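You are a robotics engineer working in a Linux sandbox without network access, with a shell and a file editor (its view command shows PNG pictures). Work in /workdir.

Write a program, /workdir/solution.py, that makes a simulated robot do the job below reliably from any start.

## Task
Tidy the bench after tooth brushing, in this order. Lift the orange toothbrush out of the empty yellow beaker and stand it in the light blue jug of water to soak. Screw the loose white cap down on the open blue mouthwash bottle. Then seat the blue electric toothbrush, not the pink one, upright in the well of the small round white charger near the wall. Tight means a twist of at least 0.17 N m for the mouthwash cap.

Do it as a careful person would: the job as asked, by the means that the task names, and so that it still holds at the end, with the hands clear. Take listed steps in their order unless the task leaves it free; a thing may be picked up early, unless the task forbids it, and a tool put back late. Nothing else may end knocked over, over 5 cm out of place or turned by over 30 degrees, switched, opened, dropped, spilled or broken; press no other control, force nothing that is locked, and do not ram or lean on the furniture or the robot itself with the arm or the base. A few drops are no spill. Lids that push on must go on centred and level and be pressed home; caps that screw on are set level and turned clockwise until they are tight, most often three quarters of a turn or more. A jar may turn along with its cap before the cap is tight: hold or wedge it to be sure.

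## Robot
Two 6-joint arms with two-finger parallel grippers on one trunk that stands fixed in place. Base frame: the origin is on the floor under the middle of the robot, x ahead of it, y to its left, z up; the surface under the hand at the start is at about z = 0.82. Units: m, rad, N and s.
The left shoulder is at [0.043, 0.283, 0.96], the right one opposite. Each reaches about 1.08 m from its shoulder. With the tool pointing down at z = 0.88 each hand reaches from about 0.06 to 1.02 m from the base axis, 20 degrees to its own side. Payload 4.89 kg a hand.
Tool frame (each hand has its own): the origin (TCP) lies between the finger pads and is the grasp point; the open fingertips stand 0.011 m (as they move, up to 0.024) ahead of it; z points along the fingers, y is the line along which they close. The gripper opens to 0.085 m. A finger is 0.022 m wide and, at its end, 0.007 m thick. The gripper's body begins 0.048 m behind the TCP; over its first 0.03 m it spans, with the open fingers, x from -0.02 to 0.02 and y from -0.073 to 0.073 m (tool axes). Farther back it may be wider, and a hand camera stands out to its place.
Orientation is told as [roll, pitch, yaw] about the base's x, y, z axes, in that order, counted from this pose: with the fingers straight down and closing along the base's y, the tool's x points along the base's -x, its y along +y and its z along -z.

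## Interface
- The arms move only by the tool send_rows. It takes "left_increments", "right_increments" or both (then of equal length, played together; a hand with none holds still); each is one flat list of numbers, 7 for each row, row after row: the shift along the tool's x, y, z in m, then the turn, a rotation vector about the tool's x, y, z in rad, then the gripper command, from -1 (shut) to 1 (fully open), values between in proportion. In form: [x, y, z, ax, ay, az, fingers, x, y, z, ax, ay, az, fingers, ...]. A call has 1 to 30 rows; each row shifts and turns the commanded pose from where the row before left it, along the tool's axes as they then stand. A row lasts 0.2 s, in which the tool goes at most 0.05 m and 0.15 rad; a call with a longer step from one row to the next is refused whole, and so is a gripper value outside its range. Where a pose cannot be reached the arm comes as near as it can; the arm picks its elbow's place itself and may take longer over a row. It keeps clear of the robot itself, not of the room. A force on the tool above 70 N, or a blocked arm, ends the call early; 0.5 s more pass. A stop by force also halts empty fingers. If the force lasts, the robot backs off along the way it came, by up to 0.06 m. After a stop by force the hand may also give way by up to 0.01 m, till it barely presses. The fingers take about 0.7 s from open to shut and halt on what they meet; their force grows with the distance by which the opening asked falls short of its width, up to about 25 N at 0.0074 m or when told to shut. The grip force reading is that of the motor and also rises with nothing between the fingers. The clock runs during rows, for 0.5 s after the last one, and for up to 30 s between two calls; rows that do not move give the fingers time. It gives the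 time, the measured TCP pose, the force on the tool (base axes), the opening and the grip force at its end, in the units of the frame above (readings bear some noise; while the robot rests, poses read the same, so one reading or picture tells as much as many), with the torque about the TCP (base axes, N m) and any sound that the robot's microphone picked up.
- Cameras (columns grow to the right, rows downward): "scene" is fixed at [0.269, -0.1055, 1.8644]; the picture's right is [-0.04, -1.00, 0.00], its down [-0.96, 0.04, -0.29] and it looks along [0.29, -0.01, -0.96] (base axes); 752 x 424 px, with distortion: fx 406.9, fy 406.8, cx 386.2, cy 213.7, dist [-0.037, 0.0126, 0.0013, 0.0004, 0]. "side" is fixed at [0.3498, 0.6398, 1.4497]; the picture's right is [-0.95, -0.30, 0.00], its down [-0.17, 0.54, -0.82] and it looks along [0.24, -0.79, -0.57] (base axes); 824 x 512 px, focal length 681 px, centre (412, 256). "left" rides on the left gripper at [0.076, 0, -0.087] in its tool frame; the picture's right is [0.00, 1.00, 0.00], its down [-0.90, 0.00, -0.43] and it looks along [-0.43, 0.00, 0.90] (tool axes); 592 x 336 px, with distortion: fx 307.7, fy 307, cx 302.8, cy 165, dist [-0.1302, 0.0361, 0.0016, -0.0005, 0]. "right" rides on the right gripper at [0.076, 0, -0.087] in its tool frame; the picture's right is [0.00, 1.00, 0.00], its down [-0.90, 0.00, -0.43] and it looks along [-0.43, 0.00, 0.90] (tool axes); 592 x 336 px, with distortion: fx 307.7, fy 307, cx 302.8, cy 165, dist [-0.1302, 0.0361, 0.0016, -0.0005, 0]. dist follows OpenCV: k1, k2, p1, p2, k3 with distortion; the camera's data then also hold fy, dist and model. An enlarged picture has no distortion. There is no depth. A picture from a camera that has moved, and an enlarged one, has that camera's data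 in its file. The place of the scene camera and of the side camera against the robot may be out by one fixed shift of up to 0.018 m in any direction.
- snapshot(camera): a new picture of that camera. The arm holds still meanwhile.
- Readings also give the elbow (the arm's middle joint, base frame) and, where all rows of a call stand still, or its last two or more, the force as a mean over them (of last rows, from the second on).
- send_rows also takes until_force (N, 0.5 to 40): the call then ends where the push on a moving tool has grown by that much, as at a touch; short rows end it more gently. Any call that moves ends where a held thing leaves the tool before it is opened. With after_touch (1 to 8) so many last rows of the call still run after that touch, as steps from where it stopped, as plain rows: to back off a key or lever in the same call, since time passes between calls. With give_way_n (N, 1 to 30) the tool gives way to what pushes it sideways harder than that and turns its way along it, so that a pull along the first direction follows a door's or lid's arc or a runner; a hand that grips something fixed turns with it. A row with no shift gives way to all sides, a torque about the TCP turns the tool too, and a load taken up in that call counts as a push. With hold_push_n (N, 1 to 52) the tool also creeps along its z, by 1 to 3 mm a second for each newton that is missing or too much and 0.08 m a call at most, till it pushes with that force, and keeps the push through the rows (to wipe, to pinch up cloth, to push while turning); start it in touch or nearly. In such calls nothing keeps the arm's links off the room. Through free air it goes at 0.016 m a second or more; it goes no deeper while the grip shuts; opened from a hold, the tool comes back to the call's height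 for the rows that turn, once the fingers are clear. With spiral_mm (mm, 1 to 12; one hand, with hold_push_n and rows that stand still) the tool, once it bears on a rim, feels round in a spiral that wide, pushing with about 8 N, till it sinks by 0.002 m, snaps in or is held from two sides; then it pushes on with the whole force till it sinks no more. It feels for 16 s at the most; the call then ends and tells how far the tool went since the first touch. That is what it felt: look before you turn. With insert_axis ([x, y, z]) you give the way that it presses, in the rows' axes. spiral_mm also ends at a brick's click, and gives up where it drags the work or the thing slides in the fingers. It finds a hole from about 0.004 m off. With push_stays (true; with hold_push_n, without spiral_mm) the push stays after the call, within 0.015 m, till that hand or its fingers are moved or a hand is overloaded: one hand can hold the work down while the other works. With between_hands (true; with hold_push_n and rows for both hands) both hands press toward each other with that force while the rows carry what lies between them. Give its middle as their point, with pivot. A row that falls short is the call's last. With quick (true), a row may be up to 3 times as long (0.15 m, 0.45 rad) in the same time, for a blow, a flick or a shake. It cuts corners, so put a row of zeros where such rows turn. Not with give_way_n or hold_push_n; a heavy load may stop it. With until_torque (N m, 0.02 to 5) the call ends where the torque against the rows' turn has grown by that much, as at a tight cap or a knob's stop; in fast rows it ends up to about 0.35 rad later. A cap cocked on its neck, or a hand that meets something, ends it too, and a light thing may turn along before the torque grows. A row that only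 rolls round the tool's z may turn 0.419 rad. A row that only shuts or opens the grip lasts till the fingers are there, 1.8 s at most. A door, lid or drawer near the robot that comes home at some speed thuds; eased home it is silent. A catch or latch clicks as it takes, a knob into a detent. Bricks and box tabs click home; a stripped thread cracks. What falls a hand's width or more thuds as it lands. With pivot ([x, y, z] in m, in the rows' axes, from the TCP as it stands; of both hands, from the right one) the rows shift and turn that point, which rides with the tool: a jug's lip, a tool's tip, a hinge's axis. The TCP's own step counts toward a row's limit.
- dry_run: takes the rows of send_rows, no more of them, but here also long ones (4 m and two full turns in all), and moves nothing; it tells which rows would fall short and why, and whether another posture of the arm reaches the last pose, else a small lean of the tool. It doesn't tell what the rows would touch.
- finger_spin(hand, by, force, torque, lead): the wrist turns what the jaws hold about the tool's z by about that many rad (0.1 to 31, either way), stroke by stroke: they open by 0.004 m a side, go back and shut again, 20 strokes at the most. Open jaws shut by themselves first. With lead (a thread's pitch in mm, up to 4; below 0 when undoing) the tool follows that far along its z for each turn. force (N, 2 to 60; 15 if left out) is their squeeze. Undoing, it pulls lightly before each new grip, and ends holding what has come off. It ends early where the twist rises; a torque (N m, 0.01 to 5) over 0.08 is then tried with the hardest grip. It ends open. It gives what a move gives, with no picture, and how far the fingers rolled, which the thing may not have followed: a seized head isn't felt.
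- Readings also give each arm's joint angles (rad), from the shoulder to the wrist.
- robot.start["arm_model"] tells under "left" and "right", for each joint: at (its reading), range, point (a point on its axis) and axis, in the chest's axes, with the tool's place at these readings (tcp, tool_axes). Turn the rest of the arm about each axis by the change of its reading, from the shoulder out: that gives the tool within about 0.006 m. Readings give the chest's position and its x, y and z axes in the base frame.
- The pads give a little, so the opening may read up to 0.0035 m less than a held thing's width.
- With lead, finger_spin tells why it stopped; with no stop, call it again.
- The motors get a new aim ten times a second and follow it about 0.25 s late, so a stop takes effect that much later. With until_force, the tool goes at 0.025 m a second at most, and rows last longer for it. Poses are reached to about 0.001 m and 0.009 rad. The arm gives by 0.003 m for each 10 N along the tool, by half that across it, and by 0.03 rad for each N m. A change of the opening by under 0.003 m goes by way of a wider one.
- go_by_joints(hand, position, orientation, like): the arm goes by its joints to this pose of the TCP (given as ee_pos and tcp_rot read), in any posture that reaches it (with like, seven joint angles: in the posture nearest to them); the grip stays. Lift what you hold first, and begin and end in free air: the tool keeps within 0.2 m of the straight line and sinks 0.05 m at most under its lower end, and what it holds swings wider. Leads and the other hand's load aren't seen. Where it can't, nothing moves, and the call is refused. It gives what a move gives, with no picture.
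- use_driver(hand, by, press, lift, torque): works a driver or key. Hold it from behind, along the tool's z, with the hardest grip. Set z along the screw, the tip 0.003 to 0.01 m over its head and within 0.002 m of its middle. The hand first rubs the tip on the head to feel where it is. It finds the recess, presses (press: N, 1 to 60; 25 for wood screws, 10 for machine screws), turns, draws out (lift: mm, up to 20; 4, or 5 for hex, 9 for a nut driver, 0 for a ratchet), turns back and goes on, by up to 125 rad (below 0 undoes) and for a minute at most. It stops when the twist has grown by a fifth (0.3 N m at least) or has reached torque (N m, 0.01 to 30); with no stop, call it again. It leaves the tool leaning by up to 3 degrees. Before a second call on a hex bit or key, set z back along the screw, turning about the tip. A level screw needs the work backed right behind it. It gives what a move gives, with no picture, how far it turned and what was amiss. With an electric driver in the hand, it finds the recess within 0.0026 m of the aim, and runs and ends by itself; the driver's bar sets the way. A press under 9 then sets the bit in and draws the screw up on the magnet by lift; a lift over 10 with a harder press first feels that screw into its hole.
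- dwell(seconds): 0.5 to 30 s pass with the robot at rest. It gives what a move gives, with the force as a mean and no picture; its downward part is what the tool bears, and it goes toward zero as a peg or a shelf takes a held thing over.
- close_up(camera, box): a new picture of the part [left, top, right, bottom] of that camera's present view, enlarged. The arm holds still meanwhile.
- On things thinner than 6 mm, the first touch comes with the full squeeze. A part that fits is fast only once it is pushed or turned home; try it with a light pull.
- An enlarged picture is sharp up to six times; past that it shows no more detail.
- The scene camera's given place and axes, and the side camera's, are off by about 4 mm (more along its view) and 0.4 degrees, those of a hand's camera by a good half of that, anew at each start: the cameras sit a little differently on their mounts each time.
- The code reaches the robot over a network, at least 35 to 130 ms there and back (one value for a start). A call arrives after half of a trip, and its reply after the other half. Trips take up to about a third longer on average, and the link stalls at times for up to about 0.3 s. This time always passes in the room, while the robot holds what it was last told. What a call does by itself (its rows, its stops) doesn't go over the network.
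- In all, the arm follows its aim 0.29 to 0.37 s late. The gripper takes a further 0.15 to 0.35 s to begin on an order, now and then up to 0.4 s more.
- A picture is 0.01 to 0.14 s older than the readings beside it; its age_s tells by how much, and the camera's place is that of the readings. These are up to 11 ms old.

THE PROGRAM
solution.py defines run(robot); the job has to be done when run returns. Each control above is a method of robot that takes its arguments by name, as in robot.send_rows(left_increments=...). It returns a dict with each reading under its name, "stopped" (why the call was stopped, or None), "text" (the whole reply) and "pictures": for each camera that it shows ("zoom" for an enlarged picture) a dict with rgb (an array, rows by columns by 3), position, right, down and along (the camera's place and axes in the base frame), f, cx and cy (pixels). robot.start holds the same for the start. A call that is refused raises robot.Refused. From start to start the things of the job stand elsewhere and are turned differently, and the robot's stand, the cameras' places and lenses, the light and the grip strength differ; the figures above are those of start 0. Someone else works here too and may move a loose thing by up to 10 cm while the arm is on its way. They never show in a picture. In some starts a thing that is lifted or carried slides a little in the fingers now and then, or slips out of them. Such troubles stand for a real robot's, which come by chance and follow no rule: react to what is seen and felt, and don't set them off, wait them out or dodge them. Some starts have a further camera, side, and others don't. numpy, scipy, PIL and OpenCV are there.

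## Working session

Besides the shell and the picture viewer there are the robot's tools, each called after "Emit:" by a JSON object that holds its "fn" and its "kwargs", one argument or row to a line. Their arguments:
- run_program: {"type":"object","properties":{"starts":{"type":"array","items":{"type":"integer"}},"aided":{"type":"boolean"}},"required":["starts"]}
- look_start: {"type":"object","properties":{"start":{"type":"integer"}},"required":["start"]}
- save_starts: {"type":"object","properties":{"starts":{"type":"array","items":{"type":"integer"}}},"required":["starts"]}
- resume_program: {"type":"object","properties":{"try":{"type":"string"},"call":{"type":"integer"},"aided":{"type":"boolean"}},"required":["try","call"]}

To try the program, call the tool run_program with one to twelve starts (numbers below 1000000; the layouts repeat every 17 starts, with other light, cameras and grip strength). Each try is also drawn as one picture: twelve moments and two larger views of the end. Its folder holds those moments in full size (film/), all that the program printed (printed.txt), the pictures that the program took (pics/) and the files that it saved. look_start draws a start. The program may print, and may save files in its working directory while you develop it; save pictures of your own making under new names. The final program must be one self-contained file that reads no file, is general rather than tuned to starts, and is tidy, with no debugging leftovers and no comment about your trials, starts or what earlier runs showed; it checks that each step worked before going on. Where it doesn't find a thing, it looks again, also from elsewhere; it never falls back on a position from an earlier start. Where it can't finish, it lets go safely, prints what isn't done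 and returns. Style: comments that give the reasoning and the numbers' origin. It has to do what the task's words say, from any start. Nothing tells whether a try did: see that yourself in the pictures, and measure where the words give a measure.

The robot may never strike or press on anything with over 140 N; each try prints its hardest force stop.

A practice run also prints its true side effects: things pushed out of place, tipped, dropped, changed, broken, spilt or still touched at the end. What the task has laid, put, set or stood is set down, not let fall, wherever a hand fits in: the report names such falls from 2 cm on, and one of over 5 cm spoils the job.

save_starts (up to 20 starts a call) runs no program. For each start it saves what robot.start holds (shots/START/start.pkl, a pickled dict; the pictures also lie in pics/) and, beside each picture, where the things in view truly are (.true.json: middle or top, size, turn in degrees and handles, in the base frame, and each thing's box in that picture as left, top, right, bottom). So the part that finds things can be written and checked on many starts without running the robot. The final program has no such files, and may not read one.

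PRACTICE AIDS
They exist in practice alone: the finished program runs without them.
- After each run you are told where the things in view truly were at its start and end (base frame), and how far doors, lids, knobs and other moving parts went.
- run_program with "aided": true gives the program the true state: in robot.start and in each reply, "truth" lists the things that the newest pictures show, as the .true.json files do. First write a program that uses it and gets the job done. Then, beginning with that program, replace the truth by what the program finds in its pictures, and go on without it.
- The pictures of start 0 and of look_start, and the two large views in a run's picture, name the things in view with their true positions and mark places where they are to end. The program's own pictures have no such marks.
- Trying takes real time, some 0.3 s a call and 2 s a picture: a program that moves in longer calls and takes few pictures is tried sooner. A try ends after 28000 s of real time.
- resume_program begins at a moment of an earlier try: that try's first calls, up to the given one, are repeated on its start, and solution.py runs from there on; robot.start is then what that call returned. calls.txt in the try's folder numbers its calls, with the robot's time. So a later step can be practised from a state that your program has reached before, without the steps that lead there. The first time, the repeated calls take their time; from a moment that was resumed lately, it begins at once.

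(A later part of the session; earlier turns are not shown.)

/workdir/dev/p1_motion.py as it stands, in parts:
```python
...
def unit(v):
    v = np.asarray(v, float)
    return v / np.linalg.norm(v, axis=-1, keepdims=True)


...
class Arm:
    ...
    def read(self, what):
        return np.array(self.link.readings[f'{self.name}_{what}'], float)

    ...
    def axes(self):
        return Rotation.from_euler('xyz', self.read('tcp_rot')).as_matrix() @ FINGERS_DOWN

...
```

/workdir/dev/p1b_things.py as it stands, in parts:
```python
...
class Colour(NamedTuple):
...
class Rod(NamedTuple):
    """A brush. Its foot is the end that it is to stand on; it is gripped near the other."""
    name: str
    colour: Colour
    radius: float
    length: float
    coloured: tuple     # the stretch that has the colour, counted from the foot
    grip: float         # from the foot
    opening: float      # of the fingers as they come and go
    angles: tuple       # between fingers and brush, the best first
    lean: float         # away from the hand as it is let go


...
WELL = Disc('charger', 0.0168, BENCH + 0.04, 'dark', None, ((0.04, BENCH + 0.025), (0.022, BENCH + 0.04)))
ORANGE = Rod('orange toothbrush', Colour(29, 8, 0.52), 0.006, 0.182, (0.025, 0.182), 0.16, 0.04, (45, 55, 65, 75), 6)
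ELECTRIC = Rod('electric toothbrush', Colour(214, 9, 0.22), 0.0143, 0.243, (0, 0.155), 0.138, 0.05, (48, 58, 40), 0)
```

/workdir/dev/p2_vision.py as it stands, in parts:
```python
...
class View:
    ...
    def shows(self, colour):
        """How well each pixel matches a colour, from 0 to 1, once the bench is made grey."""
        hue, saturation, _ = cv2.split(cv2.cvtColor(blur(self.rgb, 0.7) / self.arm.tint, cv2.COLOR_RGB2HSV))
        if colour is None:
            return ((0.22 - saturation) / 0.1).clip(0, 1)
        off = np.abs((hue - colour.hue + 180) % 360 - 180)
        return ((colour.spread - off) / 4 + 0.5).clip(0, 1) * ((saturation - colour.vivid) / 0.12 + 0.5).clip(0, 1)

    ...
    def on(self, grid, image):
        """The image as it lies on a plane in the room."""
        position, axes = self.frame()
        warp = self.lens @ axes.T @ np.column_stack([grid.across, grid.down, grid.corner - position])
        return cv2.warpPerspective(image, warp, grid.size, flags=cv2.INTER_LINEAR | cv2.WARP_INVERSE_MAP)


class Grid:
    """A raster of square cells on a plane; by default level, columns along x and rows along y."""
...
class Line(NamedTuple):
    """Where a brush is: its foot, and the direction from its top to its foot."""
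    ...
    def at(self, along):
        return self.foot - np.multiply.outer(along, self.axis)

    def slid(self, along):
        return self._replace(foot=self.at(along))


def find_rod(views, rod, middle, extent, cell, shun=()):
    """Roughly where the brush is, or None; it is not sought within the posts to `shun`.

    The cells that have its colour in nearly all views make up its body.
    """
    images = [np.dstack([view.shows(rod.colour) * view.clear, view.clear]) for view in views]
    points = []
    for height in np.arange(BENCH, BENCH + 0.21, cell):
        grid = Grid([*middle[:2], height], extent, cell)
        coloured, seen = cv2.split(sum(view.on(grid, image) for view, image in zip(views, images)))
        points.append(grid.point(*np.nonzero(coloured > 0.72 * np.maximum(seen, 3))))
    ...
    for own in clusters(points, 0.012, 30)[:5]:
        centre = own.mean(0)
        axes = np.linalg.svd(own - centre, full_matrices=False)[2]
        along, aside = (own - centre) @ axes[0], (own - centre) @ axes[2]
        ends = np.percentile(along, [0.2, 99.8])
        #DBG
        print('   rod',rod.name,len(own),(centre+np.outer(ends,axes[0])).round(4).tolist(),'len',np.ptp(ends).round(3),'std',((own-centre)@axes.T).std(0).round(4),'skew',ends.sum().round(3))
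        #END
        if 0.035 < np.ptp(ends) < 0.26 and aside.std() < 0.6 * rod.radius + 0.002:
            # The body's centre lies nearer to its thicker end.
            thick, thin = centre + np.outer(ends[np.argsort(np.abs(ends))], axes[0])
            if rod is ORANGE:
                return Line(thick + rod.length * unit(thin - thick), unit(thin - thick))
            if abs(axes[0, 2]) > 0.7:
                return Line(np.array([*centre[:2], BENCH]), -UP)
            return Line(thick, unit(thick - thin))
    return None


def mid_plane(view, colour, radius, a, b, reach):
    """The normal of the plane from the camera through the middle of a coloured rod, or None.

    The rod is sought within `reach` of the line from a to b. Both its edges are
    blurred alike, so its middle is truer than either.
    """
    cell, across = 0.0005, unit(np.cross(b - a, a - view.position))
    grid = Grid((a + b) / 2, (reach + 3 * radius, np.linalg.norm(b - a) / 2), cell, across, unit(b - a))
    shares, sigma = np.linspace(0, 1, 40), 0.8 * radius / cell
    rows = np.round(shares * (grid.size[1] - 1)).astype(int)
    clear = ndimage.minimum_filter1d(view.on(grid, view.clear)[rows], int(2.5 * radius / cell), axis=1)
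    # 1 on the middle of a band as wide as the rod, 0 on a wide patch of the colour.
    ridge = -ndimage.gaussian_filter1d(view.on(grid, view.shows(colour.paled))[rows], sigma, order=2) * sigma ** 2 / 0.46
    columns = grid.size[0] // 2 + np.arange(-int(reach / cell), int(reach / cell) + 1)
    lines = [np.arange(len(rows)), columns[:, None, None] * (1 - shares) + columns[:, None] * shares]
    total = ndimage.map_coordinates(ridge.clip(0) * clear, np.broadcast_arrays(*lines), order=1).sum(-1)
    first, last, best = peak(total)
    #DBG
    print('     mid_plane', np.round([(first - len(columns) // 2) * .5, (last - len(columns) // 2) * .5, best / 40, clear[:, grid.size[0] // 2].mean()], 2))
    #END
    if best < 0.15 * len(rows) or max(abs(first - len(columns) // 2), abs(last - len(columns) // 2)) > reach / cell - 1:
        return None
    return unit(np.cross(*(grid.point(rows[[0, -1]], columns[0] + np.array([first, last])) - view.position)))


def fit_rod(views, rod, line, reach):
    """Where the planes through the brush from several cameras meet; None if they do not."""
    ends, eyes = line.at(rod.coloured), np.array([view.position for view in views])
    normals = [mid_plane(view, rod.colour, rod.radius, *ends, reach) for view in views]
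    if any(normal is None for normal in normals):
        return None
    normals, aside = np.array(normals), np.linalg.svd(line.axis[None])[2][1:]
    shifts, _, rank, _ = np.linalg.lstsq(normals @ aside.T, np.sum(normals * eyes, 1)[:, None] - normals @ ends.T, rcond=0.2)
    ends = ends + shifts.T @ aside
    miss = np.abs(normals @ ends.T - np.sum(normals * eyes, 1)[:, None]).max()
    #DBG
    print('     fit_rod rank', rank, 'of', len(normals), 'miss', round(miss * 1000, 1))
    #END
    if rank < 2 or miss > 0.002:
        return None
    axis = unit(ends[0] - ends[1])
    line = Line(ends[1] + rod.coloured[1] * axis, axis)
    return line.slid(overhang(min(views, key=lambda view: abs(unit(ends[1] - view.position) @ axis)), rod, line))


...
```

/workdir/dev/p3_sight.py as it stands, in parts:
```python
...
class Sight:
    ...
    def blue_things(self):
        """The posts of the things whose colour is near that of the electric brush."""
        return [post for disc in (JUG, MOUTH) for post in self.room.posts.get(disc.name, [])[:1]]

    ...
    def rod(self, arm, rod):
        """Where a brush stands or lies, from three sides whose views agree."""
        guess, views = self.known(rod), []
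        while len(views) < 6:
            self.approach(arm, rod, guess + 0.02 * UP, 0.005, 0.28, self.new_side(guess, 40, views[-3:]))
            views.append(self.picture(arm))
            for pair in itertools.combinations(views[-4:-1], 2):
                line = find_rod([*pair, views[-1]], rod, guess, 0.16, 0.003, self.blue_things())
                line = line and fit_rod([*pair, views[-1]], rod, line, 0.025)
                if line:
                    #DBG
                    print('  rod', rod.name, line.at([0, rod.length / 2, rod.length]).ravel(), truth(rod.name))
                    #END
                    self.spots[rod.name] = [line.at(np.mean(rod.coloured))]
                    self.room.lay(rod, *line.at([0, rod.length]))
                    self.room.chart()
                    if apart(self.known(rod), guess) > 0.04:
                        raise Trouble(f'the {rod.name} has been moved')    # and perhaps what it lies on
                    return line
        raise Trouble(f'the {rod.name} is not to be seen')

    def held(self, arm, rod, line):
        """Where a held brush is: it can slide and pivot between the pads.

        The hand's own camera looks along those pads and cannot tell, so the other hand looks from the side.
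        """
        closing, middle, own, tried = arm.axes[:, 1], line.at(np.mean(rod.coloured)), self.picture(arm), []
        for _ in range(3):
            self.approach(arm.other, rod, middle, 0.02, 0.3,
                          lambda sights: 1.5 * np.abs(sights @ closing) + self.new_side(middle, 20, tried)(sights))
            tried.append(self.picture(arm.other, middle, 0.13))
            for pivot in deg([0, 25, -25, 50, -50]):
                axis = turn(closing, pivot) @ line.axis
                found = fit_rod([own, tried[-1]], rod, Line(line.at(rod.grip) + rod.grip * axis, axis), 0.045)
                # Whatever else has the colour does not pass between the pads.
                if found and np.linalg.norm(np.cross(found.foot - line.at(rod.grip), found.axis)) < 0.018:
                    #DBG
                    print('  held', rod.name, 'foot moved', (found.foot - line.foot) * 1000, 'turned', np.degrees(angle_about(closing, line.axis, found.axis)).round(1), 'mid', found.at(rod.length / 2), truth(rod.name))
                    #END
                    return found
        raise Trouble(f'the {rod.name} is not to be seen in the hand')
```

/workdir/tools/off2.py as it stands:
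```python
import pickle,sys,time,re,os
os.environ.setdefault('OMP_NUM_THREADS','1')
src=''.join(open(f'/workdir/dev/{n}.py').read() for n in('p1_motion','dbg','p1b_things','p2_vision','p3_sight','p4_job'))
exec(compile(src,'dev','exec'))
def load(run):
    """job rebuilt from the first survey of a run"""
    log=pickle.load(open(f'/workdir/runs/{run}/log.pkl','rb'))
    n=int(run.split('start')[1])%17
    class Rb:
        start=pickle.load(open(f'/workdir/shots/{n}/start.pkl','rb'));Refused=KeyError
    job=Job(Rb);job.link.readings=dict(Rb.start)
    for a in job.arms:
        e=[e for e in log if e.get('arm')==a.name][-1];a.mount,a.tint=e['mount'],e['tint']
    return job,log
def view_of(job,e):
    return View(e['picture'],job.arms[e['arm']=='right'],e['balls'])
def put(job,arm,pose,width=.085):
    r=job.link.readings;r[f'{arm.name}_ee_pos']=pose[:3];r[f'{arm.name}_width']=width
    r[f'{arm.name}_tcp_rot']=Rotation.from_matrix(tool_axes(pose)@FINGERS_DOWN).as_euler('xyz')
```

View /workdir/m.png

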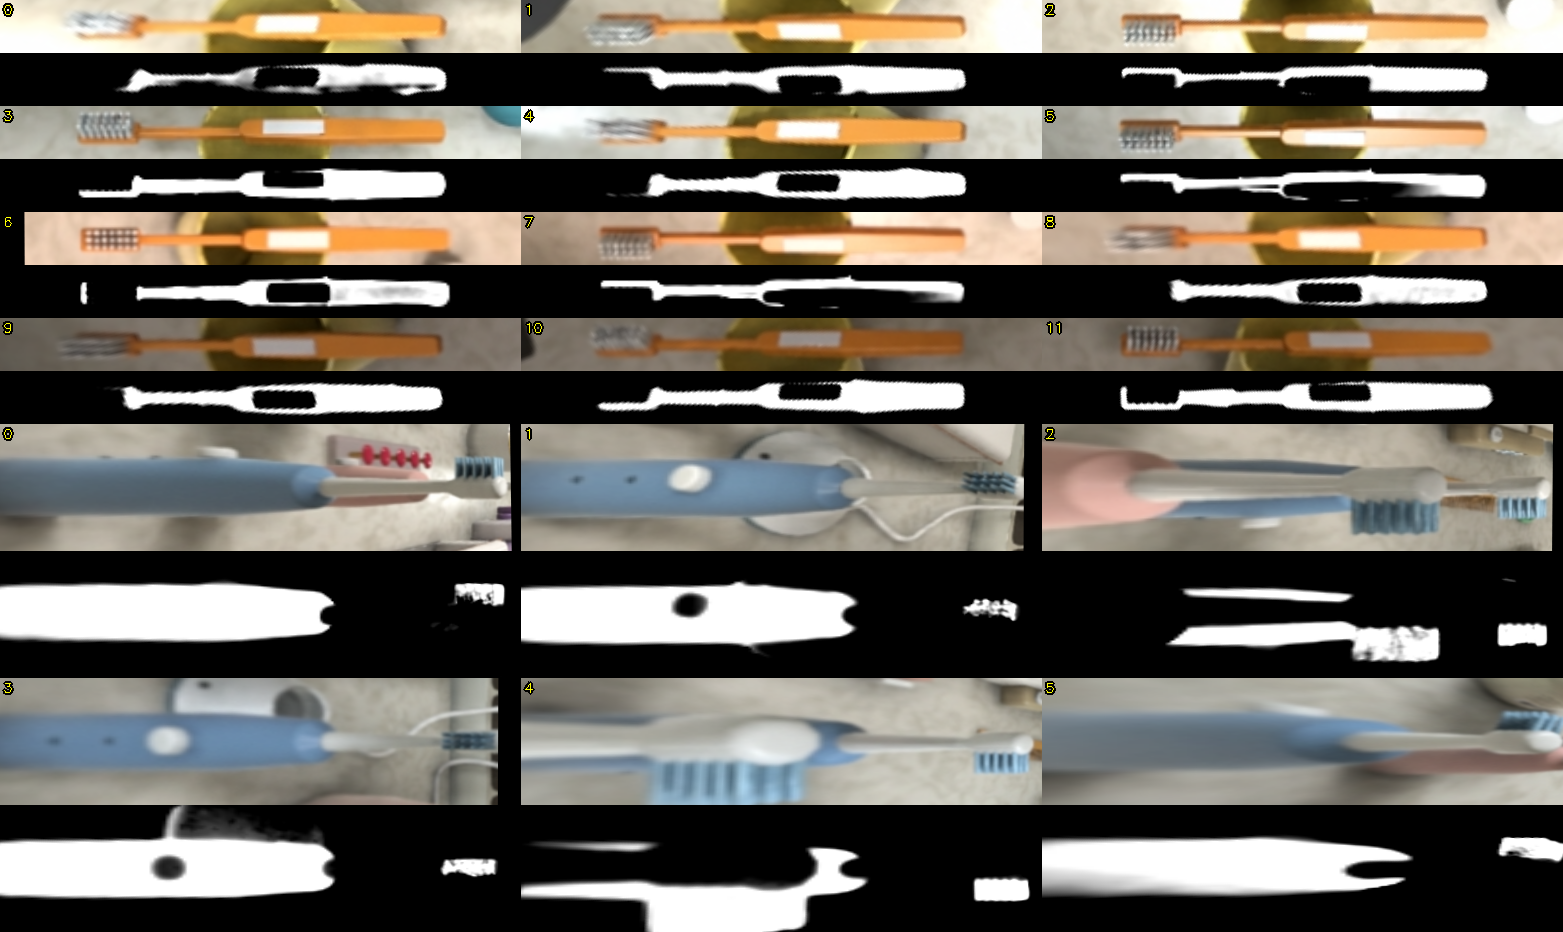

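```bash
cd /workdir && python3 - <<'EOF'
p=open('dev/p2_vision.py').read()
old=p[p.index('def fit_rod'):]
new='''def slide_rod(views, rod, line):
    """The line slid along itself till the width of the colour beside it matches the brush's; and how well."""
    cell, gain = 0.001, 0
    model = np.interp(np.arange(-0.01, rod.length + 0.01, cell), *zip(*rod.widths), left=0, right=0)
    middle = line.at(rod.length / 2)
    for view in views:
        across = np.cross(line.axis, unit(middle - view.position))
        grid = Grid(middle, (rod.length / 2 + 0.1, 1.6 * rod.radius), cell, -line.axis, unit(across))
        width = (cell * view.on(grid, view.shows(rod.colour.paled)).sum(0)).clip(max=model.max())
        weight = view.on(grid, view.clear).min(0) * (across @ across)    # a view square on tells most
        gain = gain + 2 * np.correlate(weight * width, model) - np.correlate(weight, model ** 2)
    return line._replace(foot=line.at(cell * (np.argmax(gain) - len(gain) // 2))), gain.max()


def fit_rod(views, rod, line, reach):
    """Where the planes through the brush from several cameras meet; None if they do not."""
    ends, eyes = line.at(rod.coloured), np.array([view.position for view in views])
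    normals = [mid_plane(view, rod.colour, rod.radius, *ends, reach) for view in views]
    if any(normal is None for normal in normals):
        return None
    normals, aside = np.array(normals), np.linalg.svd(line.axis[None])[2][1:]
    misses = np.sum(normals * eyes, 1)[:, None] - normals @ ends.T
    shifts, _, rank, _ = np.linalg.lstsq(normals @ aside.T, misses, rcond=0.2)
    ends, miss = ends + shifts.T @ aside, np.abs(normals @ aside.T @ shifts - misses).max()
    #DBG
    print('     fit_rod rank', rank, 'of', len(normals), 'miss', round(miss * 1000, 1))
    #END
    if rank < 2 or miss > 0.002:
        return None
    axis = unit(ends[0] - ends[1])
    return Line(ends[0] + rod.coloured[0] * axis, axis)


def locate_rod(views, rod, middle, shun):
    """Where the brush is, from three views of the place; None if they do not agree."""
    line = find_rod(views, rod, middle, 0.16, 0.003, shun)
    line = line and fit_rod(views, rod, line, 0.025)
    if line is None:
        return None
    ways = [line, Line(line.at(sum(rod.coloured)), -line.axis)]
    # A brush that stands up at all stands on its foot; one that lies may point either way.
    line, _ = max((slide_rod(views, rod, way) for way in ways if way.axis[2] < 0.7), key=lambda fit: fit[1])
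    return fit_rod(views, rod, line, 0.008)
'''
p=p.replace(old,new)
old=p[p.index("        if 0.035 < np.ptp(ends)"):p.index("def mid_plane")]
new='''        if 0.035 < np.ptp(ends) < 0.26 and aside.std() < 0.6 * rod.radius + 0.002:
            return Line(centre + (np.mean(ends) + np.mean(rod.coloured)) * axes[0], axes[0])
    return None


'''
p=p.replace(old,new)
p=p.replace('''    """Roughly where the brush is, or None; it is not sought within the posts to `shun`.
''','''    """Roughly where the brush is, either way round, or None; it is not sought within the posts to `shun`.
''')
p=p.replace('''
    def slid(self, along):
        return self._replace(foot=self.at(along))
''','')
open('dev/p2_vision.py','w').write(p)
p=open('dev/p1b_things.py').read()
p=p.replace('''    coloured: tuple     # the stretch that has the colour, counted from the foot
''','''    coloured: tuple     # the stretch that has the colour, counted from the foot
    widths: tuple       # (distance from the foot, width of the colour there)
''')
old=p[p.index("ORANGE = Rod"):]
new='''ORANGE = Rod('orange toothbrush', Colour(29, 8, 0.52), radius=0.006, length=0.182, coloured=(0.025, 0.182),
             widths=((0, 0.003), (0.024, 0.003), (0.028, 0.006), (0.076, 0.007), (0.086, 0.012), (0.094, 0.005),
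                     (0.117, 0.005), (0.123, 0.013), (0.182, 0.011)),
             grip=0.157, opening=0.04, angles=(45, 55, 65, 75), lean=6)
ELECTRIC = Rod('electric toothbrush', Colour(214, 9, 0.22), radius=0.0143, length=0.243, coloured=(0, 0.155),
               widths=((0, 0.027), (0.11, 0.029), (0.148, 0.022), (0.158, 0), (0.217, 0), (0.222, 0.008), (0.243, 0.008)),
               grip=0.138, opening=0.05, angles=(48, 58, 40), lean=0)
'''
p=p.replace(old,new)
open('dev/p1b_things.py','w').write(p)
p=open('dev/p3_sight.py').read()
p=p.replace('''                line = find_rod([*pair, views[-1]], rod, guess, 0.16, 0.003, self.blue_things())
                line = line and fit_rod([*pair, views[-1]], rod, line, 0.025)
''','''                line = locate_rod([*pair, views[-1]], rod, guess, self.blue_things())
''')
p=p.replace('''line.at(rod.grip), found.axis)) < 0.018:
''','''line.at(rod.grip), found.axis)) < 0.018:
                    found = slide_rod(tried[-1:], rod, found)[0]
''')
open('dev/p3_sight.py','w').write(p)
EOF
cat > /tmp/t5.py <<'EOF'
exec(open('/workdir/tools/off2.py').read())
import io,contextlib
for run in ('010_start9','010_start0','010_start4','010_start7'):
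    job,log=load(run)
    P=[(i,e) for i,e in enumerate(log) if 'picture' in e and e['by'][-1]=='rod']
    groups=[]
    for i,e in P:
        if groups and i-groups[-1][-1][0]==1: groups[-1].append((i,e))
        else: groups.append([(i,e)])
    for g in groups:
        if len(g)<3: continue
        es=[e for _,e in g[-3:]];rod,n=(ORANGE,'toothbrush') if es[0]['arm']=='right' else (ELECTRIC,'electric toothbrush')
        c=np.array(es[-1]['truth'][n]['centre']);V=[view_of(job,e) for e in es];o=io.StringIO()
        with contextlib.redirect_stdout(o):
            t=time.process_time();f=locate_rod(V,rod,c,[]);t1=time.process_time()
        print(run,rod.name,'true',c,'fit',f and (f.at([0,rod.length/2,rod.length])-c).ravel(),round(t1-t,1),re.findall('miss .*',o.getvalue()))
        nx=log[g[-1][0]+1]
        if f and nx.get('by',[''])[-1]=='stand_brush':
            v=view_of(job,nx);n=mid_plane(v,rod.colour,rod.radius,*f.at(rod.coloured),.008)
            print('   pregrasp',n is not None and (f.at(rod.coloured)-v.position)@n, slide_rod([v],rod,f)[0].foot-f.foot)
EOF
python3 /tmp/t5.py
```

```text
010_start9 orange toothbrush true [ 0.5   -0.072  0.918] fit [ 0.0006 -0.0917 -0.0075  0.0012 -0.0007 -0.0046  0.0019  0.0902 -0.0018] 0.4 ['miss 0.7', 'miss 0.8']
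     mid_plane [1.6  1.76 0.62 0.85]
   pregrasp [0.0016 0.0018] [0. 0. 0.]
010_start0 orange toothbrush true [ 0.45  -0.072  0.918] fit [ 0.0006 -0.0925 -0.0067  0.0008 -0.0015 -0.0066  0.0011  0.0895 -0.0066] 0.6 ['miss 0.5', 'miss 0.2']
     mid_plane [0.81 0.93 0.64 0.88]
   pregrasp [0.0008 0.0009] [-0.    -0.001 -0.   ]
010_start0 electric toothbrush true [0.72  0.2   0.941] fit None 0.3 ['miss 6.6']
010_start0 electric toothbrush true [0.699 0.162 0.835] fit [ 0.0397  0.1198  0.      0.0007  0.0048 -0.0013 -0.0384 -0.1103 -0.0027] 0.6 ['miss 0.7', 'miss 0.8']Traceback (most recent call last):
  File "/tmp/t5.py", line 17, in <module>
    nx=log[g[-1][0]+1]
       ~~~^^^^^^^^^^^^
IndexError: list index out of range
```

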